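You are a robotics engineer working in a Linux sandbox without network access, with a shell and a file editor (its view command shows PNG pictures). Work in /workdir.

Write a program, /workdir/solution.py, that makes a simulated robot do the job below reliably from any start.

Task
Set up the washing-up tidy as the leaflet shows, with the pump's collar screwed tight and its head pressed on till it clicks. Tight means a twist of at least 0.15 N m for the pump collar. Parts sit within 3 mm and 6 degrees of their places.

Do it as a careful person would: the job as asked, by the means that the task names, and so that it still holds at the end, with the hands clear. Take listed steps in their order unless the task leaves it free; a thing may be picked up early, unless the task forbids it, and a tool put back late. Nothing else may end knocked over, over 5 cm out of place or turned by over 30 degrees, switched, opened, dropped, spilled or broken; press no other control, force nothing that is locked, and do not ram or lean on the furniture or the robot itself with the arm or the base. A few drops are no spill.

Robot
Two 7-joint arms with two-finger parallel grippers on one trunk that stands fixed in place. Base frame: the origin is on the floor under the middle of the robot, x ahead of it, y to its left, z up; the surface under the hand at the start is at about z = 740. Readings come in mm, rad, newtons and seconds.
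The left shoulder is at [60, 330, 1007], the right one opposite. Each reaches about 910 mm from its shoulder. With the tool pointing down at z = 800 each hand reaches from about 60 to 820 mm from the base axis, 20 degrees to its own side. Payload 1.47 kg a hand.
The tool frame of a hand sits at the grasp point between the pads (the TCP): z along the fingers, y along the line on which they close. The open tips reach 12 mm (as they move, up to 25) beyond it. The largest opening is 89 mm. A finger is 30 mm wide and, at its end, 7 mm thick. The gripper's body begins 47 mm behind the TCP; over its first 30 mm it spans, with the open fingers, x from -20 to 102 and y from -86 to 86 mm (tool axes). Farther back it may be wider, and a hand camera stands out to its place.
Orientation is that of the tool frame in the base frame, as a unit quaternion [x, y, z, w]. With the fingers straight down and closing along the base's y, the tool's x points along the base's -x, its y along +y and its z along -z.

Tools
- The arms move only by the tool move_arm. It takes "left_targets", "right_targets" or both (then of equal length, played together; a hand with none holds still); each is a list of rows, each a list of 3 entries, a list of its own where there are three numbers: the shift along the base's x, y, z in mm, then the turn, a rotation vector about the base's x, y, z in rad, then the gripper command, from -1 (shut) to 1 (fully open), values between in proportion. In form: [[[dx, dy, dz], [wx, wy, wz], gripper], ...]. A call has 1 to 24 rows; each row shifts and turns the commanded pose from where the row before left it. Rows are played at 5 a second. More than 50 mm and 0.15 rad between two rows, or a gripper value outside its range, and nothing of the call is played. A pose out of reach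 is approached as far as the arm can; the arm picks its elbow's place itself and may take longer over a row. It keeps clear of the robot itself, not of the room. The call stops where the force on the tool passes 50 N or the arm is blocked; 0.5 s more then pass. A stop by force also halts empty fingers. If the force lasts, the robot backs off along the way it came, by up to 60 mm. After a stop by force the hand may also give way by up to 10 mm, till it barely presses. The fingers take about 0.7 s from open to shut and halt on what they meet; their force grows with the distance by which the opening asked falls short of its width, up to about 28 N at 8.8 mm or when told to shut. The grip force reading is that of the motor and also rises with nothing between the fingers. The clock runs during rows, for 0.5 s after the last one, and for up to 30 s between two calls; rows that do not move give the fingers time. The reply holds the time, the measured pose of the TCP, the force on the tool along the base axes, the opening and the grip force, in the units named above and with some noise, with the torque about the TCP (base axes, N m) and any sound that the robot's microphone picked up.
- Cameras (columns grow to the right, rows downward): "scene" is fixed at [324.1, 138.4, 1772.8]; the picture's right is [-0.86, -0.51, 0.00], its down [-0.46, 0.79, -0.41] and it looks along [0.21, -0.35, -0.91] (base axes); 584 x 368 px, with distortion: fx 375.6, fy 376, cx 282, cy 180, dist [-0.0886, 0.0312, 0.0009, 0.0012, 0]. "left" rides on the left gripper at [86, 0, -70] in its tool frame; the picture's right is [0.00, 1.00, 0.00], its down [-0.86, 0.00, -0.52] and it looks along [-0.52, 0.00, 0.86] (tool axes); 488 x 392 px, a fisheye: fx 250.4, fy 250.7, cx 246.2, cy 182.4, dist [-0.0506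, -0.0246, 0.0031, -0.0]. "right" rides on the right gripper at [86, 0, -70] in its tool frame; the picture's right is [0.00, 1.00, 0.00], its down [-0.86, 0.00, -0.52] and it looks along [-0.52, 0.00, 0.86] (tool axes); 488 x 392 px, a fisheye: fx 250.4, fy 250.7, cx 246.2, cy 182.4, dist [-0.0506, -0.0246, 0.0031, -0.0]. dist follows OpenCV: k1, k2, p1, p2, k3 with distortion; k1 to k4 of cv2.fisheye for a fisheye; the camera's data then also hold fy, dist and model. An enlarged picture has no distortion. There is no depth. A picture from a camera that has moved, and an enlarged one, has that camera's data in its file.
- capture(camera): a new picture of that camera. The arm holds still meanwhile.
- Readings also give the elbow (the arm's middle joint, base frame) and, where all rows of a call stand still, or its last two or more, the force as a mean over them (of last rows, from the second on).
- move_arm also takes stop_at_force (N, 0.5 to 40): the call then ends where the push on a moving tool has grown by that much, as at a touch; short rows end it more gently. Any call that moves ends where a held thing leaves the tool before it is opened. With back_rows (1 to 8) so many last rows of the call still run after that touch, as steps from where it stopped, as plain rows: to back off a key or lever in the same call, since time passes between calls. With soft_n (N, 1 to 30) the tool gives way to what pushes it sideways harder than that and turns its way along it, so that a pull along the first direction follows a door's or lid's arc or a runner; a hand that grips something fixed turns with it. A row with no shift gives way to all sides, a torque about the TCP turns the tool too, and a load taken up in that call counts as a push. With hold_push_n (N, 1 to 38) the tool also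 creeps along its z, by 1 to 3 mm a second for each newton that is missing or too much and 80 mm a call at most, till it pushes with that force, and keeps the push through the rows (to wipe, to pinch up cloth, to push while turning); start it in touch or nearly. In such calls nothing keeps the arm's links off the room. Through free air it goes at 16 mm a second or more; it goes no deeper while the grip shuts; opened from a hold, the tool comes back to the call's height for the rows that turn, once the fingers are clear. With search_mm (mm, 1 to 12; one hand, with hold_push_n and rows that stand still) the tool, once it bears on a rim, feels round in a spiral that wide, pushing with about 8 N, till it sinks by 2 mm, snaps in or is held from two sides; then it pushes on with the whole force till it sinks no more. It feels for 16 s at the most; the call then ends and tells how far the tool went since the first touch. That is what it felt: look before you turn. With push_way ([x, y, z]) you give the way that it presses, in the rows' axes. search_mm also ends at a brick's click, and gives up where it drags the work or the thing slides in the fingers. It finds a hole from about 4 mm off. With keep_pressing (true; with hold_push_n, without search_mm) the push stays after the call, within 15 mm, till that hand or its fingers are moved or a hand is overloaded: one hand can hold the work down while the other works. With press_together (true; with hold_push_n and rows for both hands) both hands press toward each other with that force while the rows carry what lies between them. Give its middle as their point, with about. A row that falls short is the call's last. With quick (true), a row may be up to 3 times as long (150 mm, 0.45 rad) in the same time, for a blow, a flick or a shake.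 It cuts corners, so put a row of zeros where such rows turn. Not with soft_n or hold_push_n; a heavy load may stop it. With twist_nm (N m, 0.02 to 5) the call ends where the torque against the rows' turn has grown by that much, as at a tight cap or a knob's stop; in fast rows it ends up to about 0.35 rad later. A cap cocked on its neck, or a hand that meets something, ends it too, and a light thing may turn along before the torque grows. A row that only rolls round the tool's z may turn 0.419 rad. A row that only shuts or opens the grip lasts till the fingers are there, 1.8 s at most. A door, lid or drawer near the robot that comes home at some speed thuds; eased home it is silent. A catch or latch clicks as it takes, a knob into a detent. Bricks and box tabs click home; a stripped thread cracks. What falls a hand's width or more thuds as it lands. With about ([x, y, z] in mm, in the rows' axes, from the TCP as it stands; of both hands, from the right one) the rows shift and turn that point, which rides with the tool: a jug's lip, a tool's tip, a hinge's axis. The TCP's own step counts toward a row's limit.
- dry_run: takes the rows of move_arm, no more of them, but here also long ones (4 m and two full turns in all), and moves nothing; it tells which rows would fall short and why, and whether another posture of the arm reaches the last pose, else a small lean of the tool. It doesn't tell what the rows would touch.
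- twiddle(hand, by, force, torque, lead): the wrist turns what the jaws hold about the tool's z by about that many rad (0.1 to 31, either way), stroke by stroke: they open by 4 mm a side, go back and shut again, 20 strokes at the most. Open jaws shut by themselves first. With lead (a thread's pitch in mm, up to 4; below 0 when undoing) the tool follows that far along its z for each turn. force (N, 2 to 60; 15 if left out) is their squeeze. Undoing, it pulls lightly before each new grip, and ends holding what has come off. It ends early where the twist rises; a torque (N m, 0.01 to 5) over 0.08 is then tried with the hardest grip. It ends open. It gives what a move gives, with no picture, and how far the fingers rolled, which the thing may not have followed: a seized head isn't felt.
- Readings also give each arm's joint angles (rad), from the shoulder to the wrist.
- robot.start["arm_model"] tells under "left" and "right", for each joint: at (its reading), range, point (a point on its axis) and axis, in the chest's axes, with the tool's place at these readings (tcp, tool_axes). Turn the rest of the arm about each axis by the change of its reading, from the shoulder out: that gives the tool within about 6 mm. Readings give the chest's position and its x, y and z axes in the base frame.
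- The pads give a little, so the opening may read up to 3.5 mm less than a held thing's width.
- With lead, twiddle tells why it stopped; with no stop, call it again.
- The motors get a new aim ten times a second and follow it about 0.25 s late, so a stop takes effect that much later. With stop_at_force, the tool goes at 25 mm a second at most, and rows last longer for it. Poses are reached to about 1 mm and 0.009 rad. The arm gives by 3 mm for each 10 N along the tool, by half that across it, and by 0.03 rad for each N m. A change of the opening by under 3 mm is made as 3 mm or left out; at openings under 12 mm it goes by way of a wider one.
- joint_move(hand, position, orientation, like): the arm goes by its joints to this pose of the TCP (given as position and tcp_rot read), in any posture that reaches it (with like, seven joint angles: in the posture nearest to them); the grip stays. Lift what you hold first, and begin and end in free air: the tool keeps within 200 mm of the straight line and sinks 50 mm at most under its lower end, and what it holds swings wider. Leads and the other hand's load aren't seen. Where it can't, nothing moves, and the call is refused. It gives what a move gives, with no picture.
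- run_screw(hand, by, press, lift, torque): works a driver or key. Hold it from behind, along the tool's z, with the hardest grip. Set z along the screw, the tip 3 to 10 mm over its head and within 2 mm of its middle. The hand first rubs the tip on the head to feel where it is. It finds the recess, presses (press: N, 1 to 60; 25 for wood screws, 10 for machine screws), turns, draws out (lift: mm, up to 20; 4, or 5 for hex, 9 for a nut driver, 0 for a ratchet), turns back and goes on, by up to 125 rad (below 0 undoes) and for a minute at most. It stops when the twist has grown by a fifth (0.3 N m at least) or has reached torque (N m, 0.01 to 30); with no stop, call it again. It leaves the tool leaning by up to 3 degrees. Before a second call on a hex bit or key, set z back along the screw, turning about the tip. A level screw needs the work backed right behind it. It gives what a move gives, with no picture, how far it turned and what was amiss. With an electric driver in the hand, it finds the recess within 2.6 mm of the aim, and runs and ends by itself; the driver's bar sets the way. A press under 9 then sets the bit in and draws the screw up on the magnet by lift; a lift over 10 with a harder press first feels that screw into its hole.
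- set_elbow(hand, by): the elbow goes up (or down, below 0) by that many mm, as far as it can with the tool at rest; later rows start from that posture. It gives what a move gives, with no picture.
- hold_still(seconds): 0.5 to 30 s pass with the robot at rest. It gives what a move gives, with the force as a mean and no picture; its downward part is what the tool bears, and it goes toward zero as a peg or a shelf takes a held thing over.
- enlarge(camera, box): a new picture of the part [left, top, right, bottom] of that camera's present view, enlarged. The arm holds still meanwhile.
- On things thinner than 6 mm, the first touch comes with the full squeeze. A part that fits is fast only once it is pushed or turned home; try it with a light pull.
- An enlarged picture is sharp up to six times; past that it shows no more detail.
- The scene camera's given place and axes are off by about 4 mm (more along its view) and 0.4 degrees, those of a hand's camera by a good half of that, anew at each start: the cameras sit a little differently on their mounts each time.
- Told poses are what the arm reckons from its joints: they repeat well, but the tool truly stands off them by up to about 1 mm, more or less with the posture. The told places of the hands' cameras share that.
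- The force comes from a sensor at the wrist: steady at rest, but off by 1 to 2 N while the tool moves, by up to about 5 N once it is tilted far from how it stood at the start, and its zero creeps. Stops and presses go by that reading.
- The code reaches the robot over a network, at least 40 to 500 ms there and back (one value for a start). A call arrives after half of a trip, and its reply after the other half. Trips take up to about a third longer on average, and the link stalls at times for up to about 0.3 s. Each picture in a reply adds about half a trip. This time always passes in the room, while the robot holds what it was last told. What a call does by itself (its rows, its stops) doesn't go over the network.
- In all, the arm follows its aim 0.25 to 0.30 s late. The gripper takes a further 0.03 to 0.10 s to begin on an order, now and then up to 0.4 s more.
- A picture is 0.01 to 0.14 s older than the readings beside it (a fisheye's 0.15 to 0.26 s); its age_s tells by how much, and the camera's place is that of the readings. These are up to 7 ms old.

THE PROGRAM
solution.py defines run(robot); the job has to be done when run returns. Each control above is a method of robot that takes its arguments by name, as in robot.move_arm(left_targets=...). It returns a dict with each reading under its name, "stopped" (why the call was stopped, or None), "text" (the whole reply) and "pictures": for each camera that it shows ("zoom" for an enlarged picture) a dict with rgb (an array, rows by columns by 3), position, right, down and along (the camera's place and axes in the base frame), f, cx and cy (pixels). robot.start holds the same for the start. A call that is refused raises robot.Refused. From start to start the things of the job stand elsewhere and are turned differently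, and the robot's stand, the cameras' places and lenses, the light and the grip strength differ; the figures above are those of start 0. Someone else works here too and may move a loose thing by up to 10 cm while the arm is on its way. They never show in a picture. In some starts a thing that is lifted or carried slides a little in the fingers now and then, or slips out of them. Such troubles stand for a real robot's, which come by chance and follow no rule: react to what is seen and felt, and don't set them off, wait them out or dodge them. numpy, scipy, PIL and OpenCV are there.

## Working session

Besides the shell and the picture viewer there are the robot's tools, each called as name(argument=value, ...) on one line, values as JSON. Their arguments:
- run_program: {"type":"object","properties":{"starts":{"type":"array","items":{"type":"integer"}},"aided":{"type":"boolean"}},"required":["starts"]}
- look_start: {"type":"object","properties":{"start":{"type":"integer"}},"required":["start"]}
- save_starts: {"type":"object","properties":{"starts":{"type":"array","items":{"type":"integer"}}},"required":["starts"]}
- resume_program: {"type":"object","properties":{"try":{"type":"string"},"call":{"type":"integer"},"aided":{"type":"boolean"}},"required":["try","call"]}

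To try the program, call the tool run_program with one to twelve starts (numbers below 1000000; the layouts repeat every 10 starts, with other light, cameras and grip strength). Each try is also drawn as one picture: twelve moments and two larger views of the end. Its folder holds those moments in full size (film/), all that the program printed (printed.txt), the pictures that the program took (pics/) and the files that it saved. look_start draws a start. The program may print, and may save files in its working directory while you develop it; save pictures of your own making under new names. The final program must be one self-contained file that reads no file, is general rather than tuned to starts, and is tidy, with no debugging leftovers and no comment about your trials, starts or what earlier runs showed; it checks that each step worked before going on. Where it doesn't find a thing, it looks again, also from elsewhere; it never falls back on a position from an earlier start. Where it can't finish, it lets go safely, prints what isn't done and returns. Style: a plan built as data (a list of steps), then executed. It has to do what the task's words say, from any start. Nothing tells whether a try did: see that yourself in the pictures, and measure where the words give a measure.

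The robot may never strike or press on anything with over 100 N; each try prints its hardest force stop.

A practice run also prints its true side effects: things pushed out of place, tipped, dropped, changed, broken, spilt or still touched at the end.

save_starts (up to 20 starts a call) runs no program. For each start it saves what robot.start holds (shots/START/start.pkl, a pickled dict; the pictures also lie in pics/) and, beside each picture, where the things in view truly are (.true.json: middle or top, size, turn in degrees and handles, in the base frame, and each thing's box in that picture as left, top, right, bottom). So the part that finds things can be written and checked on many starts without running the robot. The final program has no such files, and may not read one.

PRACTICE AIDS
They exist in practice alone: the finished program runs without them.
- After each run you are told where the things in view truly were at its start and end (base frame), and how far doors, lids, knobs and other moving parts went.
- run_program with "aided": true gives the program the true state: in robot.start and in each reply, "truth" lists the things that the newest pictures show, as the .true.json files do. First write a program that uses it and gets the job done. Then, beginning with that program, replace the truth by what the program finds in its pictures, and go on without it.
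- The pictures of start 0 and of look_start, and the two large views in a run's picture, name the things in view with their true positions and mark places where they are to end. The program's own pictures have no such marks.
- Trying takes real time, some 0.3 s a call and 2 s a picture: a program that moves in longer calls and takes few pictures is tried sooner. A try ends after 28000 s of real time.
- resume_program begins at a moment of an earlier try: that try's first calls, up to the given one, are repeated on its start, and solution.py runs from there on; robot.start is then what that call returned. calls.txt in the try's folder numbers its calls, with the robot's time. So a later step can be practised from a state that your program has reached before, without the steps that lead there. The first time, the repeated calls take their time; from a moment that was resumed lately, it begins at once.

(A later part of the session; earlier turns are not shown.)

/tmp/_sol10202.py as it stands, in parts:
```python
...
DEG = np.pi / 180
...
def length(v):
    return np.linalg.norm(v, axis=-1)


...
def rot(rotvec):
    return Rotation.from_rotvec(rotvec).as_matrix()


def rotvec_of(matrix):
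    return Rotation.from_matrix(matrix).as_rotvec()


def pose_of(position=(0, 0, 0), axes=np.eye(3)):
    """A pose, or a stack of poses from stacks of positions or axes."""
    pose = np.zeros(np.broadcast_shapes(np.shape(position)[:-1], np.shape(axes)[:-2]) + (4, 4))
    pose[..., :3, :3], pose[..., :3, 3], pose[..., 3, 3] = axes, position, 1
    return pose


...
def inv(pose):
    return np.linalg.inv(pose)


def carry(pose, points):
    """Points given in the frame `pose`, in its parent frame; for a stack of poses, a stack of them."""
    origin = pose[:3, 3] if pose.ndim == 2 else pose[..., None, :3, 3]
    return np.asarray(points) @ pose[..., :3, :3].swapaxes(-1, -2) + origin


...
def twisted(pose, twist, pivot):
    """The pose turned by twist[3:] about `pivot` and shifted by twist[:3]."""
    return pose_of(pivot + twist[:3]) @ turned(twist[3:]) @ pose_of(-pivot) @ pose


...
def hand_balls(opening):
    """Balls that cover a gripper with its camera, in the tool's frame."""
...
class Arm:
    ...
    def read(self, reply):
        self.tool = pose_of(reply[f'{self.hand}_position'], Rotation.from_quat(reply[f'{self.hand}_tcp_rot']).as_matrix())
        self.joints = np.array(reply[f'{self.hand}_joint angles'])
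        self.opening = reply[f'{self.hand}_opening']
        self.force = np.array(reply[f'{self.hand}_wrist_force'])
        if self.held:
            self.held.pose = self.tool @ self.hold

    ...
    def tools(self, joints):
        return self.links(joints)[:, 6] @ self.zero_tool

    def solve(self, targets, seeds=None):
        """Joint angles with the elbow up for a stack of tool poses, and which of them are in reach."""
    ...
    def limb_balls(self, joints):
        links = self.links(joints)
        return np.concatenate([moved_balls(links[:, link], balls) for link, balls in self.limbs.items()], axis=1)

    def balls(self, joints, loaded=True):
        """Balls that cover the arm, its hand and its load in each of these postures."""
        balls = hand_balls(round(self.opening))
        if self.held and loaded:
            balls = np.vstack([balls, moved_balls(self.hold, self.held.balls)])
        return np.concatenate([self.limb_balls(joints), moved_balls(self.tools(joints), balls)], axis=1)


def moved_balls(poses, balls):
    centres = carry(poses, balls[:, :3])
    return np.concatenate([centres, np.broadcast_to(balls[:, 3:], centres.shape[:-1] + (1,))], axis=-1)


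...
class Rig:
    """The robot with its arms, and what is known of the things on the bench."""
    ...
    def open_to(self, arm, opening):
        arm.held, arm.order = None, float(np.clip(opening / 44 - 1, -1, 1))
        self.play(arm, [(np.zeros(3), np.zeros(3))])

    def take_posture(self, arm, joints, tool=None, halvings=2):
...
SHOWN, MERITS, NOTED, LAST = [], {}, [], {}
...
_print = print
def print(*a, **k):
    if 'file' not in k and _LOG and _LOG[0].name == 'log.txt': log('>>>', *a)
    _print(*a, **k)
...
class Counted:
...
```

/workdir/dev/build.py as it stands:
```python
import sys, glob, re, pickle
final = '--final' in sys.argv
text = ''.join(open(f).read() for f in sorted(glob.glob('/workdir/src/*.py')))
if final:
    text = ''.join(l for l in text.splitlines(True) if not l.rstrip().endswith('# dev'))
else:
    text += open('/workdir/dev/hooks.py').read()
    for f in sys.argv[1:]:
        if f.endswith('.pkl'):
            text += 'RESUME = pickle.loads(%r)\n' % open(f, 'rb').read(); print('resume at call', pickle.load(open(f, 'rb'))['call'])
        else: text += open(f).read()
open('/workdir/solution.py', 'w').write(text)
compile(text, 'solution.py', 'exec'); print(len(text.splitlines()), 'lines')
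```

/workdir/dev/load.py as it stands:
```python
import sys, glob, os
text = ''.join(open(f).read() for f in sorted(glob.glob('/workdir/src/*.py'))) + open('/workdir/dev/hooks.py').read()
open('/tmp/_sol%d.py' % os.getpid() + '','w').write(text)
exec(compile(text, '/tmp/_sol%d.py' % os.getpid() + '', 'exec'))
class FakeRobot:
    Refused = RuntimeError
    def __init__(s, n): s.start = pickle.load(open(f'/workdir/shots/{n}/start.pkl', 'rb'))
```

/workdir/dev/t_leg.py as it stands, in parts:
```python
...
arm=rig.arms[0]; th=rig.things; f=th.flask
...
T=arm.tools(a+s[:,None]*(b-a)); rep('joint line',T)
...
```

```bash
cd /workdir && export OMP_NUM_THREADS=1 OPENBLAS_NUM_THREADS=1; cat >> dev/t_leg.py <<'EOF'
_print({n:(None if t.pose is None else np.round(t.middle)) for n,t in vars(th).items()})
s=np.linspace(0,1,40)
J=a+s[:,None]*(b-a); T=arm.tools(J)
for n,t in vars(th).items():
    if t is f or t.pose is None: continue
    tree=cKDTree(carry(t.pose,t.skin))
    out=[]
    for nm,B in (('load',moved_balls(T@arm.hold,f.balls)),('hand',moved_balls(T,hand_balls(52))),('limb',arm.limb_balls(J))):
        g=(tree.query(B[...,:3])[0]-B[...,3]).min(axis=1); out.append('%s %.0f at %d'%(nm,g.min(),g.argmin()))
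    _print(n,out)
_print(np.round(arm.hold,2), len(f.balls), np.unique(f.balls[:,3]))
EOF
python3 dev/t_leg.py | tail -n 18; cat src/c_things.py
```

```text
  tcp z [ 885.  901.  916.  931.  947.  962.  978.  993. 1009. 1024. 1038. 1053. 1067. 1081. 1094. 1107.]
  hand [40. 29. 22. 25. 36. 40. 40. 40. 40. 40. 40. 40. 40. 40. 40. 40.]
  load [40. 40. 40. 40. 40. 40. 40. 40. 40. 40. 40. 40. 40. 40. 40. 40.]
{'tray': array([561.,  11., 762.]), 'board': array([584.,  11., 766.]), 'leaflet': array([ 832., -320.,  872.]), 'cradle': array([548.,  11., 780.]), 'dish': array([548., -70., 773.]), 'brush': array([548., -70., 802.]), 'flask': array([561.,  93., 858.]), 'barrel': array([650., 196., 825.]), 'collar': array([708., 213., 759.]), 'head': array([666.,  40., 761.]), 'rail': array([703.,   1., 823.])}
tray ['load 22 at 0', 'hand 85 at 0', 'limb 269 at 0']
board ['load 46 at 0', 'hand 80 at 2', 'limb 234 at 0']
leaflet ['load 248 at 5', 'hand 277 at 0', 'limb 450 at 0']
cradle ['load 23 at 0', 'hand 82 at 0', 'limb 302 at 0']
dish ['load 109 at 0', 'hand 155 at 0', 'limb 373 at 0']
brush ['load 113 at 0', 'hand 141 at 0', 'limb 350 at 0']
barrel ['load 17 at 12', 'hand 28 at 5', 'limb 153 at 0']
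collar ['load 102 at 9', 'hand 128 at 4', 'limb 274 at 0']
head ['load 67 at 3', 'hand 116 at 0', 'limb 323 at 0']
rail ['load 52 at 9', 'hand 88 at 6', 'limb 266 at 0']
[[-0.69 -0.01 -0.73 54.86]
 [-0.01  1.    0.   -1.03]
 [ 0.73  0.01 -0.69 68.54]
 [ 0.    0.    0.    1.  ]] 120 [3.]


# ---------------------------------------------------------------- the things

ROUND = 24          # a round thing counts as having this many equal sides
UPRIGHT, UPSIDE_DOWN = np.eye(3), rot(np.pi * X)
ON_SIDE, ON_END = rot(90 * DEG * X), rot(90 * DEG * Y)
GRIP = np.dtype([('tool', float, (4, 4)), ('width', float), ('flaw', float), ('stand_off', float)])


@dataclass
class Pinch:
    """A place where the pads may close on a thing, from any side."""
    centre: tuple
    axes: list          # the lines on which they may close
    width: float
    depth: float        # how far the tips reach past the centre
    flaw: float = 0.0   # how much worse it holds than the best pinch
    aside: float = 0.0  # how far off the pads' middle the centre lies, either way


def fan(axis, about, count=ROUND):
    """Directions all round `about`, beginning with `axis`."""
    return list(rot(np.outer(np.arange(count) * 2 * np.pi / count, about)) @ axis)


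class Thing:
    """A shape with its colour, its ways of resting and of being held, and its pose once that is known.

    The colour is given relative to the bench's.
    """

    def __init__(self, name, pieces, colour, sides=1, rests=(UPRIGHT,), pinches=(), bears=True, wiry=False, headings=(-np.pi, np.pi)):
        self.name, self.mesh, self.colour = name, Mesh(*pieces), np.array(colour, float)
        self.sides, self.pinches = sides, pinches
        self.bears = bears          # whether other things can lie on it
        self.wiry = wiry            # whether any straight edge may pass for it in a single picture
        self.headings = headings    # between which it may be turned
        self.top = self.mesh.points[:, 2].max() * Z
        self.rests = [self.resting(axes) for axes in rests]
        self.skin = self.mesh.scatter(int(self.mesh.areas.sum() / (4 if pinches else 9)))[0]
        self.tree = cKDTree(self.skin)
        self.balls = np.column_stack([self.mesh.scatter(120)[0], np.full(120, 3.0)])
        outermost = np.unique((self.mesh.points @ spread_ways(60).T).argmax(axis=0))
        self.feet = np.vstack([self.mesh.points[outermost], self.balls[::5, :3]])
        self.pose = None
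        self.last = None        # where it was when it was lost from sight
        self.riders = set()     # the things that are seated on it
        self.stopovers = 0      # how often it has been set down on its way
        self.misses = []        # the grips with which the fingers have missed it

    @property
    def middle(self):
        return carry(self.pose, self.mesh.middle)

    @property
    def stack(self):
        """Itself and all that rides on it."""
        return [self] + [thing for rider in self.riders for thing in rider.stack]

    @property
    def latest(self):
        """Its pose, or the last one known."""
        return self.last if self.pose is None else self.pose

    def lose(self):
        self.last, self.pose = self.latest, None

    def riders_at(self, pose):
        """All that rides on it, each with the pose that it has when the thing is in `pose`."""
        return [(rider, self.turned_like(pose, self.latest) @ inv(self.latest) @ rider.pose)
                for rider in self.stack[1:] if rider.pose is not None]

    def move_to(self, pose):
        """Takes a newly measured pose; its riders go along."""
        for rider, carried in self.riders_at(pose):
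            rider.pose = carried
        self.pose = pose if self.latest is None else self.turned_like(pose, self.latest)

    def turned_like(self, pose, model):
        """Of the poses in which it looks the same as in `pose`, the one nearest to `model`."""
        (xx, xy), (yx, yy) = (inv(pose) @ model)[:2, :2]
        off = np.arctan2(yx - xy, xx + yy)
        return pose @ turned((off if self.sides == ROUND else off - wrapped(off, 2 * np.pi / self.sides)) * Z)

    def apart(self, one, other):
        """How far its surface in one pose lies, on average, from its surface in the other."""
        return self.tree.query(carry(inv(other) @ one, self.balls[:, :3]))[0].mean()

    def resting(self, axes):
        """The pose, turned like this, in which it touches z = 0 with its middle over the origin."""
        x, y, _ = axes @ self.mesh.middle
        return pose_of((-x, -y, -(self.mesh.points @ axes[2]).min()), axes)

    def grip(self, tool, width, flaw=0.0):
        stand_off = tip_length(width) - carry(inv(tool), self.mesh.points)[:, 2].min() + 20
        return np.array([(tool, width, flaw, stand_off)], GRIP)

    def doubt(self, grips):
        """An extra cost for those grips that are like one that has missed."""
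        return sum((3 * (np.abs(grips['tool'] - miss['tool'])[:, :3, :3].max(axis=(1, 2)) < 0.3) for miss in self.misses), np.zeros(len(grips)))

    def gap_to(self, tool, opening):
        """The narrowest gap between it and a hand with this pose in its own frame."""
        balls = moved_balls(tool, hand_balls(opening))
        return (self.tree.query(balls[:, :3], distance_upper_bound=30)[0] - balls[:, 3]).min()

    @cached_property
    def grips(self):
        """All tool poses, in its own frame, at which the open fingers clear it and nothing but the shut pads touches it."""
        grips = []
        for pinch in self.pinches:
            for closing, aside in itertools.product(pinch.axes, {pinch.aside, -pinch.aside}):
                for way in fan(unit(np.cross(closing, Y if abs(closing[1]) < 0.5 else X)), closing, 48):
                    tool = pose_of(pinch.centre, np.column_stack([np.cross(closing, way), closing, way]))
                    tool = tool @ pose_of((aside, 0, pinch.depth - tip_length(pinch.width)))
                    if self.gap_to(tool, round(pinch.width)) > -0.9 and self.gap_to(tool, gap_for(pinch.width)) > 1.8:
                        grips.append(self.grip(tool, pinch.width, pinch.flaw))
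        return np.concatenate(grips)


def tray_shape():
    outer = [ring(120 - i, 52 - i, 10 - i, z) for i, z in ((0, 0), (0, 22.5), (0.45, 23.55), (1.5, 24))]
    pockets = [[ring(half_x + i, half_y + i, corner + i, z, at, steps) for i, z in ((0.8, 24), (0, 20), (0, 9))]
               for at, half_x, half_y, corner, steps in (((-82, 0), 27.3, 27.3, 2.8, 2), ((0, -13), 42.1, 28.3, 2.8, 2),
                                                         ((82, -13), 28.1, 28.1, 28.1, 10))]
    holes = [[ring(r, r, r, z, (x, 37)) for r, z in ((4.7, 24), (3.65, 20), (3.65, 9))] for x in (-25, 95)]
    return ([loft(outer, (True, False)), plate(outer[-1], [hollow[0] for hollow in pockets + holes])]
            + [loft(hollow, (False, True)) for hollow in pockets + holes])


def board_shape():
    return [loft([ring(280, 135, 15, z) for z in (0, 10)]),
            block((-200, 50, 10), (-170, 80, 54)), block((-62, 108, 10), (82, 128, 54))]


def leaflet_shape():
    """The leaning sheet and, as thin panels, the frames of its pictures."""
    panels = [(a, b, low, high) for low, high in ((98, 185), (185, 270)) for a, b in ((-199, -100), (-100, 0), (0, 99), (99, 199))]
    panels += [(-199, -100, 9, 98), (-100, 49, 9, 98), (55, 192, 17, 78)]
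    pieces = [block((-210, 0, 0), (210, 3, 297))]
    pieces += [block((a + 0.1, -0.3, low + 0.1), (b - 0.1, 0.1, high - 0.1)) for a, b, low, high in panels]
    return [(points @ rot(28.5 * DEG * X), faces) for points, faces in pieces]


def cradle_shape():
    return ([block((x - 5, -27, 0), (x + 5, 27, 8)) for x in (-36, 36)]
            + [block((-40.99, y - 4, 8), (40.99, y + 4, 15.5)) for y in (-23, -7.67, 7.67, 23)]
            + [block((-30, y - 2.9, 15.5), (30, y + 2.9, 41.4)) for y in (-23, 23)])


def flask_shape():
    body = [ring(26 - i, 26 - i, 7 - i, z) for i, z in ((2.6, 0), (0.8, 0.8), (0, 2.6), (0, 88.4), (0.8, 90.2), (2.6, 91))]
    neck = [(21.7, 90.5), (19.1, 96.2), (12.1, 100.8), (13.4, 105), (13.4, 118.8), (12.4, 119.9), (10.7, 119.9), (10.7, 91.5)]
    return [loft(body), lathe(neck)]


def collar_shape():
    profile = [(15, 0), (17.6, 0), (17.6, 16.5), (15.7, 18), (8.6, 18), (8.6, 15.2), (15, 15.2), (15, 0)]
    return [loft([ring(r, r, r, z, steps=10) for r, z in profile], (False, False))]


def rail_shape():
    bend = [(46 + 14 * np.cos(a), 121.5 + 14 * np.sin(a)) for a in np.linspace(0, np.pi / 2, 6)]
    half = [(60, 0), (60, 119.5)] + bend + [(44, 135.5)]
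    return [tube(half + [(-x, z) for x, z in half[::-1]], 3)]


def make_things():
    brush = [(20.1, 0), (19.6, 26.5), (20.7, 26.5), (21.1, 30), (20.8, 35), (17.3, 39.7), (11, 41.7), (10.6, 49),
             (15.3, 56), (17, 62), (16.2, 67), (12.3, 70.4), (6, 71.7)]
    barrel = [(2.9, 0), (2.9, 65.5), (8.4, 73.6), (8.4, 105), (13, 105), (13, 107.5), (7.45, 107.5), (7.45, 120.6),
              (4, 123), (4, 137.9), (2.9, 139)]
    dish = [(26, 0), (27, 1), (27, 25), (26, 26), (24.7, 26), (23.7, 25), (23.7, 5)]
    head = [lathe([(4, 12), (4, 0), (10.8, 0), (12, 19.4), (10, 22)]), tube([(9, 16), (37.8, 15.5), (45.1, 11)], 3.3)]
    spout_down = rot(12.5 * DEG * Y)
    return SimpleNamespace(
        tray=Thing('tray', tray_shape(), (0.42, 0.53, 0.49)),
        board=Thing('board', board_shape(), (0.83, 0.63, 0.45)),
        leaflet=Thing('leaflet', leaflet_shape(), (1.24, 1.24, 1.26), bears=False, headings=(-135 * DEG, -45 * DEG)),
        cradle=Thing('sponge cradle', cradle_shape(), (0.75, 0.59, 0.4), 2, (UPRIGHT, ON_SIDE, ON_END, UPSIDE_DOWN),
                     [Pinch((0, 0, 32), [Y], 52, 11), Pinch((0, 0, 35), [Y], 52, 6, 0.5),
                      Pinch((0, 0, 14), [Y], 54, 8, 1), Pinch((0, 20, 25), [Z, -Z], 34, 8, 2)]),
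        dish=Thing('brush dish', [lathe(dish, 12)], (0.8, 0.75, 0.68), ROUND, (UPRIGHT, ON_END, UPSIDE_DOWN),
                   [Pinch((0, 0, 22), [Y], 54, 3.5, 0.5), Pinch((0, 0, 13), [Y], 54, 7), Pinch((0, 19, 13), [Z, -Z], 26, 10, 2),
                    Pinch((0, 22.7, 22), [Y, -Y], 8.7, 3.5, 1.5)]),
        brush=Thing('palm brush', [lathe(brush)], (0.94, 0.79, 0.56), ROUND, (UPRIGHT, ON_END),
                    [Pinch((0, 0, 32), [Y], 42, 7), Pinch((0, 0, 62), [Y], 34, 10, 1)]),
        flask=Thing('flask', flask_shape(), (1.12, 1.07, 1.0), 4, (UPRIGHT, ON_END),
                    [Pinch((0, 0, 80), [Y], 52, 12), Pinch((0, 0, 65), [Y], 52, 12)]),
        barrel=Thing('pump barrel', [lathe(barrel, 8)], (0.92, 0.89, 0.87), ROUND, (rot(84.5 * DEG * Y),),
                     [Pinch((0, 0, 115), [Y], 15, 5), Pinch((0, 0, 125), [Y], 15, 10, 1), Pinch((0, 0, 87), [Y], 17, 6, 2)]),
        collar=Thing('pump collar', collar_shape(), (0.64, 0.64, 0.62), ROUND, (UPRIGHT, ON_END, UPSIDE_DOWN),
                     [Pinch((0, 0, 10), [Y], 35.5, 6), Pinch((0, 0, 14), [Y], 35.5, 4, 0.7), Pinch((0, 0, 4), [Y], 35.5, 4, 0.7),
                      Pinch((0, 12, 9), [Z, -Z], 18, 8, 2)]),
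        head=Thing('pump head', head, (0.29, 0.28, 0.27), 1, (UPRIGHT, spout_down @ ON_SIDE, spout_down @ ON_SIDE.T, ON_END.T, UPSIDE_DOWN),
                   [Pinch((0, 0, 13), fan(Y, Z), 23.5, 8), Pinch((0, 0, 17), fan(Y, Z), 23.5, 5, 0.7),
                    Pinch((0, 0, 5.5), fan(Y, Z), 22, 6, 2, 12), Pinch((0, 0, 7), [Y, -Y], 22.5, 4, 2),
                    Pinch((0, 0, 11), [Z, -Z], 22, 6, 2.5), Pinch((17.5, 0, 13), [X, -X], 59, 7, 4),
                    *(Pinch((29, 0, 15.7), fan(Y, X), 6.6, depth, flaw) for depth, flaw in ((10, 5), (7, 6), (4, 8)))]),
        rail=Thing('cloth rail', rail_shape(), (0.75, 0.7, 0.65), 2, (ON_SIDE,),
                   [Pinch((0, 0, 135.5), fan(Y, X), 6, 9), Pinch((0, 0, 135.5), [Z, -Z], 6, 1.5, 3),
                    Pinch((60, 0, 95), fan(Y, Z), 6, 6, 3), Pinch((60, 0, 95), [X, -X], 6, 1.5, 4),
                    Pinch((60, 0, 55), fan(Y, Z, 8), 6, 6, 4), Pinch((60, 0, 20), fan(Y, Z, 8), 6, 6, 5)], wiry=True))


@dataclass
class Seat:
    """Where a part belongs: at a point of another thing, upright and in line with a frame."""
    part: Thing
    base: Thing
    at: tuple
    frame: Thing
    depth: float                # how far the part sinks in
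    entered: float = 5.0        # how far short of its place it is safely in
    leeway: float = 5.0         # how far aside it may seem to sit; more than its place allows where that guides it
    loose: float = 0.0          # how much higher it sits before it is screwed or pressed home
    push: float = 0.0           # with how many newtons the hand that brings it may press it on
    from_above: float = 0.0     # how much it matters that this hand comes from above
    hides_base: bool = False    # whether too little of the base shows under it to be measured
    slack: tuple = np.inf       # by how many degrees it may stay turned about its x, y and z, where its place lets it turn

    @property
    def pose(self):
        return pose_of(carry(self.base.pose, self.at), rot(heading(self.frame.pose[:3, 0]) * Z))

    @property
    def nearest(self):
        """The seated pose that asks the least turn of the part."""
        return self.part.turned_like(self.pose, self.part.pose)

    @property
    def miss(self):
        """The shift and turn that would seat the part."""
        return twist_between(self.part.pose, self.nearest, np.zeros(3))

    @property
    def holds(self):
        """Whether the part sits here; one that is fastened later may still be loose."""
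        miss = twist_between(self.part.pose, self.nearest, self.part.mesh.middle)
        return (length(miss[:2]) < self.leeway and -self.loose - 4.5 < miss[2] < 4.5
                and length(miss[3:5]) < (12 if self.loose else 5.5) * DEG)

    @property
    def askew(self):
        """The turn that sets the seated part straight, its lean being judged by its top; none where it is straight enough."""
        off = inv(self.nearest) @ self.part.pose
        turn = turn_onto(carry(off, self.part.top), Z) - heading(off[:3, 0]) * Z
        return np.hstack([np.zeros(3), self.nearest[:3, :3] @ np.where(np.abs(turn) > np.multiply(self.slack, DEG), turn, 0)])

    @property
    def likely_poses(self):
        """Poses in which the part may have come to rest here."""
        heights = np.outer(np.arange(0, self.loose + 1, 2.5), Z)
        return (shifted(self.pose, heights)[:, None] @ spins(ROUND)[:ROUND // self.part.sides]).reshape(-1, 4, 4)


def make_seats(things):
    """The parts' places in the tidy, as the leaflet shows them, and the holders in which two of them come."""
    tray, board = things.tray, things.board
    return SimpleNamespace(
        cradle=Seat(things.cradle, tray, (0, -13, 9), tray, depth=15),
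        dish=Seat(things.dish, tray, (82, -13, 9), tray, depth=15),
        brush=Seat(things.brush, things.dish, (0, 0, 5), tray, depth=21, leeway=2.4),
        flask=Seat(things.flask, tray, (-82, 0, 9), tray, depth=15),
        barrel=Seat(things.barrel, things.flask, (0, 0, 15), tray, depth=105),
        collar=Seat(things.collar, things.barrel, (0, 0, 93), tray, depth=46, entered=11, leeway=4, loose=8, from_above=2),
        head=Seat(things.head, things.barrel, (0, 0, 129), tray, depth=10, entered=6.5, leeway=7, loose=8, push=22, from_above=4,
                  hides_base=True, slack=(np.inf, np.inf, 3.5)),
        rail=Seat(things.rail, tray, (35, 37, 9), tray, depth=15, leeway=8, from_above=4, slack=(1.0, 2.5, np.inf)),
        barrel_holder=Seat(things.barrel, board, (-185, 65, 14), board, depth=40),
        rail_holder=Seat(things.rail, board, (10, 118, 14), board, depth=40))
```

```bash
cd /workdir && cat > dev/x_path.py <<'EOF'
def run(robot):
    robot = Counted(robot); rig = Rig(robot); arm = rig.arms[0]
    a = np.array([0.15,0.32,0.02,2.03,1.06,0.95,1.03]); b = np.array([-0.46,0.56,0.03,1.17,0.99,1.55,-1.79])
    a[1] -= 0.25; b[1] -= 0.25
    for q in (b, a, b):
        rig.take_posture(arm, q); print(LAST['t'], arm.joints)
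EOF
python3 dev/build.py dev/x_path.py
```

```text
2299 lines
```

run_program(starts=[9])

```text
start 9: the program ran to its end; ended at 14 s after 3 calls; force stops 0; side effects: none; picture: runs/042_start9/film.png
truly, at the start (base frame, mm): sponge cradle middle [444.0, 2.0, 770.0], turned -113.0 degrees; brush dish middle [616.0, -205.0, 763.0], turned -90.0 degrees; palm brush middle [671.0, -140.0, 786.0], turned -90.0 degrees; square flask middle [629.0, 371.0, 766.0], turned 75.0 degrees; pump barrel middle [651.0, 195.0, 823.0], turned -90.0 degrees; cloth rail middle [704.0, 0.0, 823.0], turned -90.0 degrees; pump collar middle [709.0, 212.0, 759.0], turned -3.0 degrees; pump head middle [666.0, 38.0, 761.0], turned -90.0 degrees; tidy tray middle [561.0, 10.0, 762.0], turned -90.0 degrees; tidy parts board middle [586.0, 10.0, 767.0], turned -90.0 degrees; red tape gun middle [390.0, 744.0, 769.0], turned 10.0 degrees
truly, at the end (base frame, mm): sponge cradle middle [444.0, 2.0, 770.0], turned -113.0 degrees; brush dish middle [616.0, -205.0, 763.0], turned -90.0 degrees; palm brush middle [671.0, -140.0, 786.0], turned -90.0 degrees; square flask middle [629.0, 371.0, 766.0], turned 75.0 degrees; pump barrel middle [651.0, 195.0, 823.0], turned -90.0 degrees; cloth rail middle [704.0, 0.0, 823.0], turned -90.0 degrees; pump collar middle [709.0, 212.0, 759.0], turned -3.0 degrees; pump head middle [666.0, 38.0, 761.0], turned -90.0 degrees; tidy tray middle [561.0, 10.0, 762.0], turned -90.0 degrees; tidy parts board middle [586.0, 10.0, 767.0], turned -90.0 degrees
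5.5 [-0.49  0.31  0.07  1.17  0.98  1.54 -1.78]
9.6 [-0.02  0.07  0.2   2.04  1.05  0.94  1.03]
13.7 [-0.48  0.3   0.06  1.18  0.98  1.54 -1.79]
```

```bash
cd /workdir && ls runs/042_start9/film; cat runs/042_start9/calls.txt
```

```text
00_0s.png
01_0s.png
02_6s.png
03_6s.png
04_6s.png
05_6s.png
06_14s.png
07_14s.png
08_14s.png
09_14s.png
10_14s.png
11_14s.png
1 5.5 s joint_move
2 9.6 s joint_move
3 13.7 s joint_move
```

View /workdir/runs/042_start9/film.png

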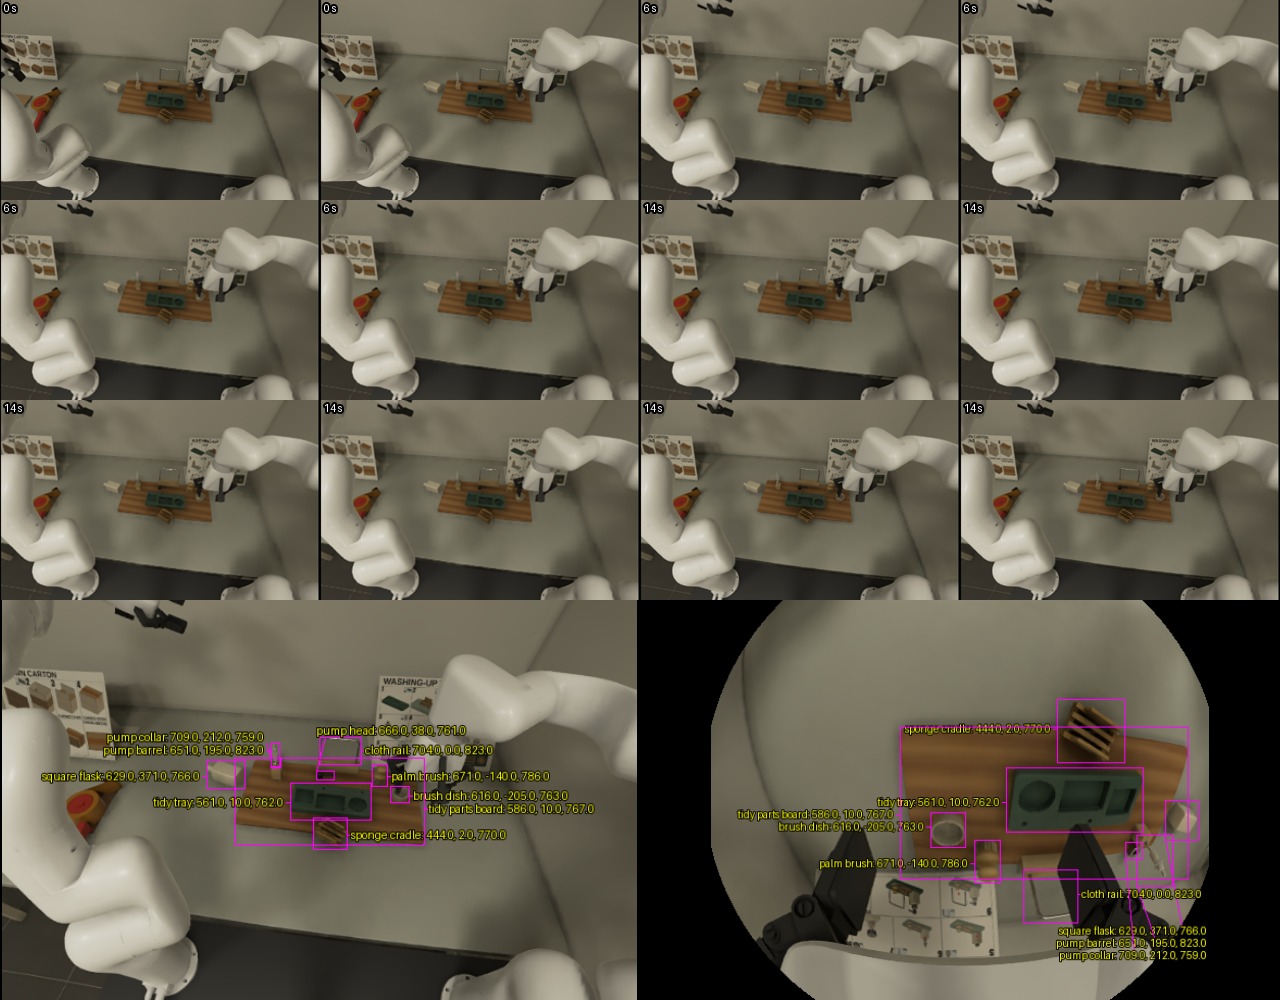

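```bash
cd /workdir && grep -h "refused" runs/*/log.txt | cut -c1-260 | sed 's/[0-9]\+/N/g' | sort | uniq -c | sort -rn | head; echo; grep -h "   posture" runs/03[0-9]*/log.txt runs/029*/log.txt | head -20; echo; grep -c "" runs/038*/calls.txt; grep -c joint_move runs/038*/calls.txt; grep -h "was stopped on its way" runs/*/log.txt | cut -c1-250 | head
```

```text
     31    refused joint_move it found no way there; nothing moved

   posture [ 1.03 -0.01  0.    2.07 -0.8   0.97  0.57] got [ 0.68 -0.01  0.35  2.07 -0.8   0.98  0.57]
   posture [ 0.43 -0.05  0.09  2.53  0.63 -0.22 -2.65] got [ 0.14 -0.06  0.34  2.55  0.41 -0.22 -2.46]
   posture [ 0.55 -0.01 -0.    2.03  0.2   0.74  1.29] got [ 0.25 -0.01  0.29  2.03  0.2   0.74  1.28]
   posture [ 0.98 -0.02  0.    1.96 -0.42  1.04 -0.48] got [ 0.55 -0.02  0.43  1.96 -0.41  1.04 -0.48]
   posture [ 0.8  -0.04 -0.    2.15  0.29  0.61  2.56] got [ 0.55 -0.04  0.25  2.15  0.31  0.61  2.55]
   posture [-0.03  0.01 -0.    2.46 -0.01  0.67 -1.22] got [ 0.23  0.01 -0.26  2.46  0.    0.66 -1.23]
   posture [ 1.13 -0.04  0.    2.35 -1.36  0.52 -2.29] got [ 0.87 -0.04  0.27  2.35 -1.35  0.51 -2.3 ]
   posture [-0.43  0.05  0.    1.79  0.3   1.58  2.2 ] got [-0.19  0.05 -0.25  1.8   0.32  1.58  2.19]
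   posture [ 0.82 -0.04  0.    1.97 -0.53  1.06  0.59] got [ 0.55 -0.05  0.27  1.98 -0.51  1.05  0.58]
   posture [ 0.29 -0.03  0.    2.09 -0.43  0.75 -2.19] got [ 0.55 -0.02 -0.25  2.09 -0.45  0.76 -2.18]
   posture [ 1.12  0.03 -0.    2.2  -0.97  0.55 -1.66] got [ 0.69  0.03  0.44  2.2  -0.99  0.56 -1.65]

runs/038_start110/calls.txt:383
runs/038_start111/calls.txt:392
runs/038_start112/calls.txt:413
runs/038_start113/calls.txt:369
runs/038_start114/calls.txt:382
runs/038_start115/calls.txt:383
runs/038_start116/calls.txt:413
runs/038_start117/calls.txt:406
runs/038_start118/calls.txt:423
runs/038_start119/calls.txt:442
runs/038_start110/calls.txt:112
runs/038_start111/calls.txt:110
runs/038_start112/calls.txt:109
runs/038_start113/calls.txt:93
runs/038_start114/calls.txt:103
runs/038_start115/calls.txt:100
runs/038_start116/calls.txt:102
runs/038_start117/calls.txt:106
runs/038_start118/calls.txt:112
runs/038_start119/calls.txt:117
```

```bash
cd /workdir && cat > dev/x_path.py <<'EOF'
def run(robot):
    robot = Counted(robot); rig = Rig(robot); arm = rig.arms[0]
    a = np.array([0.15,0.32,0.02,2.03,1.06,0.95,1.03]); b = np.array([-0.46,0.56,0.03,1.17,0.99,1.55,-1.79])
    a[1] -= 0.25; b[1] -= 0.25
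    def go(q):
        tool = arm.tools(q[None])[0]; q0, t0, T0 = arm.joints, LAST.get('t', 0), arm.tool
        r = robot.joint_move(hand='left', position=tool[:3, 3].tolist(), like=q.tolist(), orientation=Rotation.from_matrix(tool[:3, :3]).as_quat().tolist())
        arm.read(r); LAST['t'] = r['t']
        print('dq', np.round(arm.joints - q0, 2), 'dist %.0f turn %.2f took %.2f' % (length((arm.tool - T0)[:3, 3]), length(rotvec_of((inv(T0) @ arm.tool)[:3, :3])), r['t'] - t0), [l for l in r['text'].split('\n') if not re.match('left|right|chest|t:', l)])
    for q in (b, a, b, a, (a + b) / 2, b):
        go(q)
    for j, d in ((6, 0.1), (6, 1), (6, 2), (6, 3), (0, 0.3), (0, 0.6), (4, -1), (4, -2), (5, -0.6), (3, 0.6)):
        q = b.copy(); q[j] += d
        go(q); go(b)
EOF
python3 dev/build.py dev/x_path.py
```

```text
2307 lines
```

run_program(starts=[9])

```text
start 9: the program ran to its end; ended at 69 s after 26 calls; force stops 0; side effects: none; picture: runs/043_start9/film.png
truly, at the start (base frame, mm): sponge cradle middle [444.0, 2.0, 770.0], turned -113.0 degrees; brush dish middle [616.0, -205.0, 763.0], turned -90.0 degrees; palm brush middle [671.0, -140.0, 786.0], turned -90.0 degrees; square flask middle [629.0, 371.0, 766.0], turned 75.0 degrees; pump barrel middle [651.0, 195.0, 823.0], turned -90.0 degrees; cloth rail middle [704.0, 0.0, 823.0], turned -90.0 degrees; pump collar middle [709.0, 212.0, 759.0], turned -3.0 degrees; pump head middle [666.0, 38.0, 761.0], turned -90.0 degrees; tidy tray middle [561.0, 10.0, 762.0], turned -90.0 degrees; tidy parts board middle [586.0, 10.0, 767.0], turned -90.0 degrees; red tape gun middle [390.0, 744.0, 769.0], turned 10.0 degrees
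truly, at the end (base frame, mm): sponge cradle middle [444.0, 2.0, 770.0], turned -113.0 degrees; brush dish middle [616.0, -205.0, 763.0], turned -90.0 degrees; palm brush middle [671.0, -140.0, 786.0], turned -90.0 degrees; square flask middle [629.0, 371.0, 766.0], turned 75.0 degrees; pump barrel middle [651.0, 195.0, 823.0], turned -90.0 degrees; cloth rail middle [704.0, 0.0, 823.0], turned -90.0 degrees; pump collar middle [709.0, 212.0, 759.0], turned -3.0 degrees; pump head middle [666.0, 38.0, 761.0], turned -90.0 degrees; tidy tray middle [561.0, 10.0, 762.0], turned -90.0 degrees; tidy parts board middle [586.0, 10.0, 767.0], turned -90.0 degrees
0.86  0.07 -0.6   2.82] dist 374 turn 2.99 took 4.10 ['head pan, tilt: [0.124, 0.887]']
dq [-0.2   0.12 -0.1  -0.43 -0.04  0.29 -1.4 ] dist 197 turn 1.49 took 2.60 ['head pan, tilt: [0.124, 0.887]']
dq [-0.26  0.12 -0.04 -0.44 -0.02  0.31 -1.42] dist 188 turn 1.52 took 2.70 ['head pan, tilt: [0.124, 0.887]']
dq [ 0.   -0.   -0.01  0.    0.    0.    0.1 ] dist 1 turn 0.10 took 1.10 ['head pan, tilt: [0.124, 0.887]']
dq [-0.01  0.    0.01 -0.   -0.    0.   -0.1 ] dist 1 turn 0.10 took 1.00 ['head pan, tilt: [0.124, 0.887]']
dq [ 0.04 -0.   -0.05  0.    0.01  0.    1.  ] dist 1 turn 1.00 took 2.20 ['head pan, tilt: [0.124, 0.887]']
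dq [-0.04 -0.    0.06  0.   -0.02 -0.01 -0.99] dist 1 turn 1.00 took 2.10 ['head pan, tilt: [0.124, 0.887]']
dq [ 0.07  0.   -0.1   0.    0.04  0.02  1.99] dist 1 turn 2.00 took 3.20 ['head pan, tilt: [0.124, 0.887]']
dq [-0.09 -0.    0.12  0.01 -0.04 -0.02 -1.99] dist 1 turn 2.01 took 3.20 ['head pan, tilt: [0.124, 0.887]']
dq [ 0.05  0.   -0.07 -0.01  0.02  0.02  3.  ] dist 1 turn 3.00 took 4.30 ['head pan, tilt: [0.124, 0.887]']
dq [-0.06  0.01  0.08 -0.   -0.02 -0.01 -2.99] dist 1 turn 3.00 took 4.30 ['head pan, tilt: [0.124, 0.887]']
dq [ 0.32 -0.   -0.03  0.    0.    0.   -0.  ] dist 181 turn 0.30 took 1.30 ['head pan, tilt: [0.124, 0.887]']
dq [-0.28 -0.   -0.02  0.    0.01  0.   -0.  ] dist 180 turn 0.30 took 2.10 ['head pan, tilt: [0.124, 0.887]']
dq [ 0.57  0.01  0.04 -0.01 -0.01  0.    0.01] dist 357 turn 0.60 took 1.70 ['head pan, tilt: [0.124, 0.887]']
dq [-0.57 -0.01 -0.05  0.01  0.02  0.   -0.01] dist 358 turn 0.61 took 1.70 ['head pan, tilt: [0.124, 0.887]']
dq [ 0.  0.  0.  0. -1. -0. -0.] dist 234 turn 1.00 took 2.10 ['head pan, tilt: [0.124, 0.887]']
dq [-0.04  0.    0.06 -0.    0.98 -0.01  0.01] dist 234 turn 1.00 took 2.80 ['head pan, tilt: [0.124, 0.887]']
dq [ 0.06 -0.01 -0.09  0.   -1.97 -0.   -0.01] dist 413 turn 2.00 took 3.20 ['head pan, tilt: [0.124, 0.887]']
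dq [-0.05  0.    0.08  0.    1.98  0.01 -0.  ] dist 412 turn 2.00 took 3.20 ['head pan, tilt: [0.124, 0.887]']
dq [ 0.04  0.01 -0.06 -0.02  0.01 -0.58  0.  ] dist 153 turn 0.60 took 1.60 ['head pan, tilt: [0.124, 0.887]']
dq [-0.05 -0.01  0.07  0.02 -0.02  0.58  0.  ] dist 152 turn 0.59 took 1.70 ['head pan, tilt: [0.124, 0.887]']
dq [-0.   -0.   -0.01  0.6   0.01 -0.   -0.01] dist 253 turn 0.60 took 1.60 ['head pan, tilt: [0.124, 0.887]']
dq [-0.01  0.01  0.02 -0.61 -0.01  0.01  0.  ] dist 253 turn 0.60 took 1.70 ['head pan, tilt: [0.124, 0.887]']
```

```bash
cd /workdir && export OMP_NUM_THREADS=1 OPENBLAS_NUM_THREADS=1; cat >> dev/t_leg.py <<'EOF'
_print('---- full skin')
tree=cKDTree(carry(th.barrel.pose,th.barrel.skin))
s=np.linspace(0,0.6,25)
for name,hold in (('as held',arm.hold),('swung -5',pose_of((2,-2,4))@twisted(arm.hold,np.array([0,0,0,0,-5*DEG,0]),np.zeros(3))),('swung +5',pose_of((2,-2,4))@twisted(arm.hold,np.array([0,0,0,0,5*DEG,0]),np.zeros(3)))):
  for lag in (0,0.03,-0.03):
    S=s[:,None]-lag*np.array([1,1,1,1,0,0,0]); T=arm.tools(a+np.clip(S,0,1)*(b-a))
    P=carry(T@hold,f.skin); d=tree.query(P)[0]
    k=d.min(axis=1).argmin(); _print(name,lag,np.round(d.min(axis=1))[4:20],'at',np.round(P[k,d[k].argmin()]),'local',np.round(f.skin[d[k].argmin()]))
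EOF
python3 dev/t_leg.py | sed -n '/full skin/,$p'
```

```text
---- full skin
as held 0 [57. 50. 44. 36. 28. 21. 18. 16. 16. 21. 28. 33. 37. 42. 49. 57.] at [652. 177. 896.] local [-24. -24.  37.]
as held 0.03 [70. 63. 56. 50. 42. 33. 26. 23. 20. 19. 23. 29. 34. 38. 42. 48.] at [655. 177. 904.] local [-22. -25.  40.]
as held -0.03 [43. 38. 31. 23. 16. 14. 12. 14. 21. 27. 33. 38. 44. 51. 60. 68.] at [653. 181. 896.] local [-24. -24.  37.]
swung -5 0 [62. 56. 50. 43. 35. 28. 23. 19. 17. 20. 26. 31. 35. 39. 45. 53.] at [655. 178. 902.] local [-23. -25.  44.]
swung -5 0.03 [76. 69. 62. 56. 49. 40. 33. 28. 24. 20. 22. 27. 32. 36. 39. 44.] at [654. 174. 902.] local [-24. -24.  44.]
swung -5 -0.03 [50. 44. 38. 30. 23. 18. 15. 14. 19. 25. 31. 35. 40. 47. 55. 64.] at [655. 183. 903.] local [-22. -25.  46.]
swung +5 0 [54. 46. 40. 32. 24. 16. 14. 13. 13. 19. 26. 31. 35. 41. 48. 56.] at [652. 180. 895.] local [-24. -24.  40.]
swung +5 0.03 [68. 60. 53. 46. 38. 29. 21. 18. 17. 16. 21. 27. 32. 36. 40. 47.] at [656. 179. 901.] local [-21. -26.  41.]
swung +5 -0.03 [40. 34. 27. 19. 11.  9.  9. 11. 19. 25. 31. 36. 43. 50. 59. 68.] at [653. 184. 895.] local [-24. -24.  40.]
```

View /workdir/runs/041_start119/film.png

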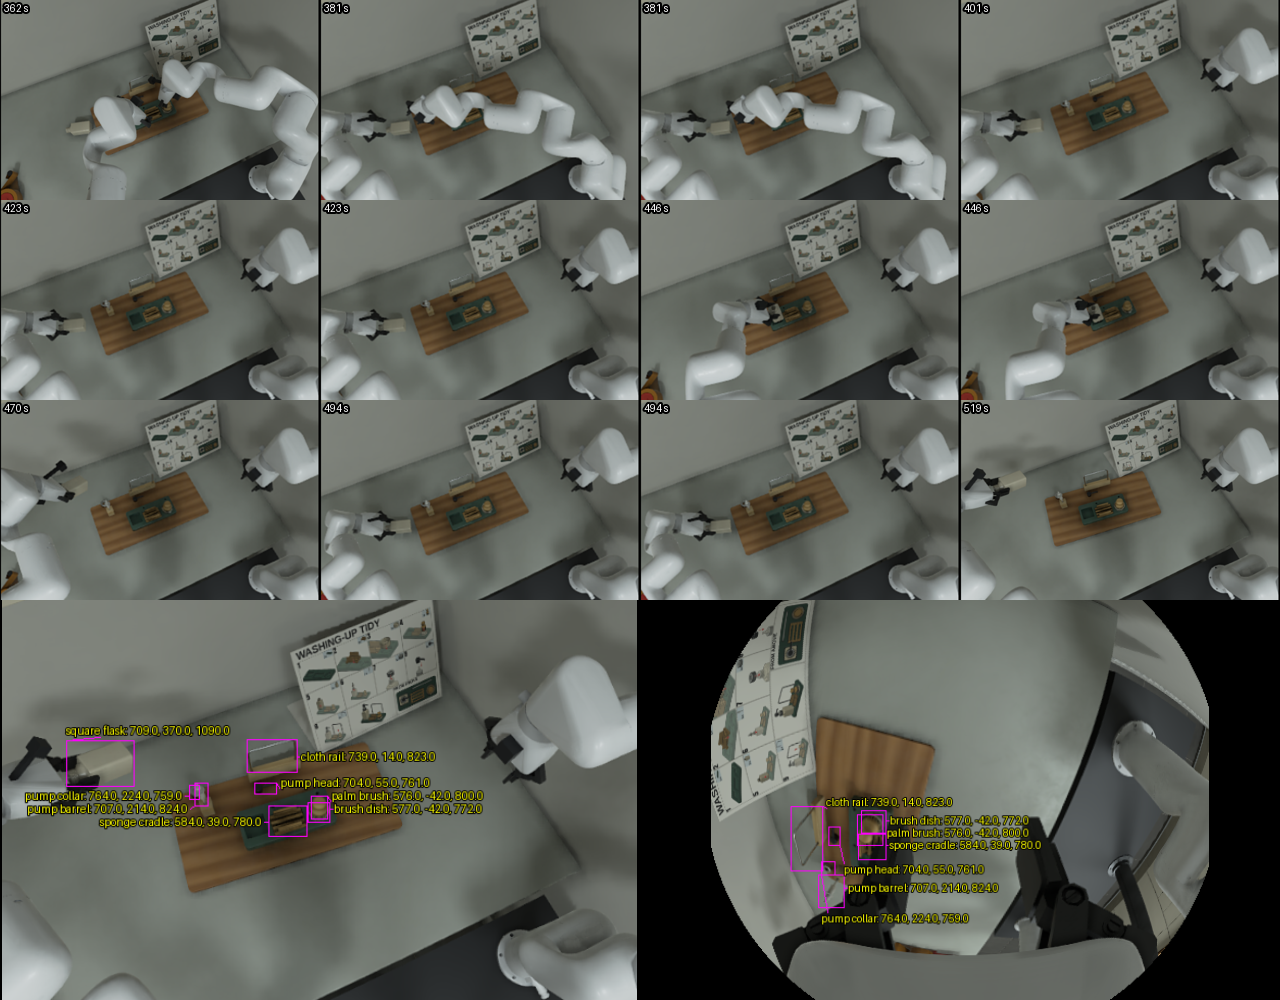

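```bash
cd /workdir && cat > dev/x_path.py <<'EOF'
def run(robot):
    robot = Counted(robot); rig = Rig(robot); arm = rig.arms[0]
    def go(p, roll=0):
        tool = pose_of(p, rot(roll * Z) @ rot(np.pi * Y)); q0, t0, T0 = arm.joints, LAST.get('t', 0), arm.tool
        (q,), ok = arm.solve(tool[None])
        try: r = robot.joint_move(hand='left', position=tool[:3, 3].tolist(), like=q.tolist(), orientation=Rotation.from_matrix(tool[:3, :3]).as_quat().tolist())
        except robot.Refused as e: print('refused', p, e); return
        arm.read(r); LAST['t'] = r['t']
        print(p, 'dq', np.round(arm.joints - q0, 2), 'took %.2f expected %.2f' % (r['t'] - t0, 1 + 1.1 * np.abs(arm.joints - q0).max()), r['stopped'])
    go((650, 300, 1000)); rig.open_to(arm, 0); LAST['t'] += 0
    for z in (960, 945, 935, 928, 922):
        go((650, 290, z)); go((650, 100, z))
    go((650, 100, 908)); go((650, 290, 908))
EOF
python3 dev/build.py dev/x_path.py
```

```text
2306 lines
```

run_program(starts=[9])

```text
start 9: the program ran to its end; ended at 27 s after 14 calls; force stops 0; side effects: none; picture: runs/044_start9/film.png
truly, at the start (base frame, mm): sponge cradle middle [444.0, 2.0, 770.0], turned -113.0 degrees; brush dish middle [616.0, -205.0, 763.0], turned -90.0 degrees; palm brush middle [671.0, -140.0, 786.0], turned -90.0 degrees; square flask middle [629.0, 371.0, 766.0], turned 75.0 degrees; pump barrel middle [651.0, 195.0, 823.0], turned -90.0 degrees; cloth rail middle [704.0, 0.0, 823.0], turned -90.0 degrees; pump collar middle [709.0, 212.0, 759.0], turned -3.0 degrees; pump head middle [666.0, 38.0, 761.0], turned -90.0 degrees; tidy tray middle [561.0, 10.0, 762.0], turned -90.0 degrees; tidy parts board middle [586.0, 10.0, 767.0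], turned -90.0 degrees; red tape gun middle [390.0, 744.0, 769.0], turned 10.0 degrees
truly, at the end (base frame, mm): sponge cradle middle [429.0, 75.0, 766.0], turned -78.0 degrees; brush dish middle [636.0, -101.0, 763.0], turned -84.0 degrees; palm brush middle [687.0, -39.0, 786.0], turned -94.0 degrees; square flask middle [607.0, 465.0, 766.0], turned 59.0 degrees; pump barrel middle [642.0, 314.0, 824.0], turned -86.0 degrees; cloth rail middle [710.0, 122.0, 823.0], turned -85.0 degrees; pump collar middle [702.0, 316.0, 759.0], turned -4.0 degrees; pump head middle [670.0, 139.0, 761.0], turned -89.0 degrees; tidy parts board middle [592.0, 123.0, 767.0], turned -85.0 degrees; tidy tray middle [567.0, 117.0, 762.0], turned -86.0 degrees
(650, 300, 1000) dq [ 0.92  0.67  0.03 -0.49 -0.09 -0.17 -5.32] took 6.90 expected 6.86 None
(650, 290, 960) dq [ 0.09  0.01 -0.09  0.09  0.04 -0.11 -0.  ] took 1.10 expected 1.12 None
(650, 100, 960) dq [ 0.35  0.17 -0.06 -0.26  0.02  0.09  0.29] took 1.30 expected 1.39 None
(650, 290, 945) dq [-0.34 -0.16  0.04  0.29 -0.02 -0.13 -0.29] took 1.50 expected 1.38 None
(650, 100, 945) dq [ 0.34  0.16 -0.04 -0.25  0.02  0.09  0.29] took 2.20 expected 1.37 None
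(650, 290, 935) dq [-0.34 -0.16  0.04  0.27 -0.02 -0.11 -0.29] took 1.50 expected 1.38 None
(650, 100, 935) dq [ 0.34  0.16 -0.05 -0.26  0.02  0.09  0.29] took 1.40 expected 1.38 None
(650, 290, 928) dq [-0.34 -0.16  0.05  0.27 -0.02 -0.11 -0.29] took 2.10 expected 1.38 None
(650, 100, 928) dq [ 0.34  0.16 -0.05 -0.25  0.02  0.09  0.29] took 1.40 expected 1.38 None
(650, 290, 922) dq [-0.34 -0.16  0.04  0.27 -0.02 -0.11 -0.29] took 1.50 expected 1.37 None
(650, 100, 922) dq [ 0.34  0.16 -0.04 -0.26  0.02  0.09  0.29] took 1.50 expected 1.38 None
(650, 100, 908) dq [-0.    0.01  0.    0.03 -0.   -0.04  0.  ] took 1.10 expected 1.04 None
(650, 290, 908) dq [-0.33 -0.16  0.03  0.26 -0.01 -0.09 -0.29] took 1.30 expected 1.36 None
```

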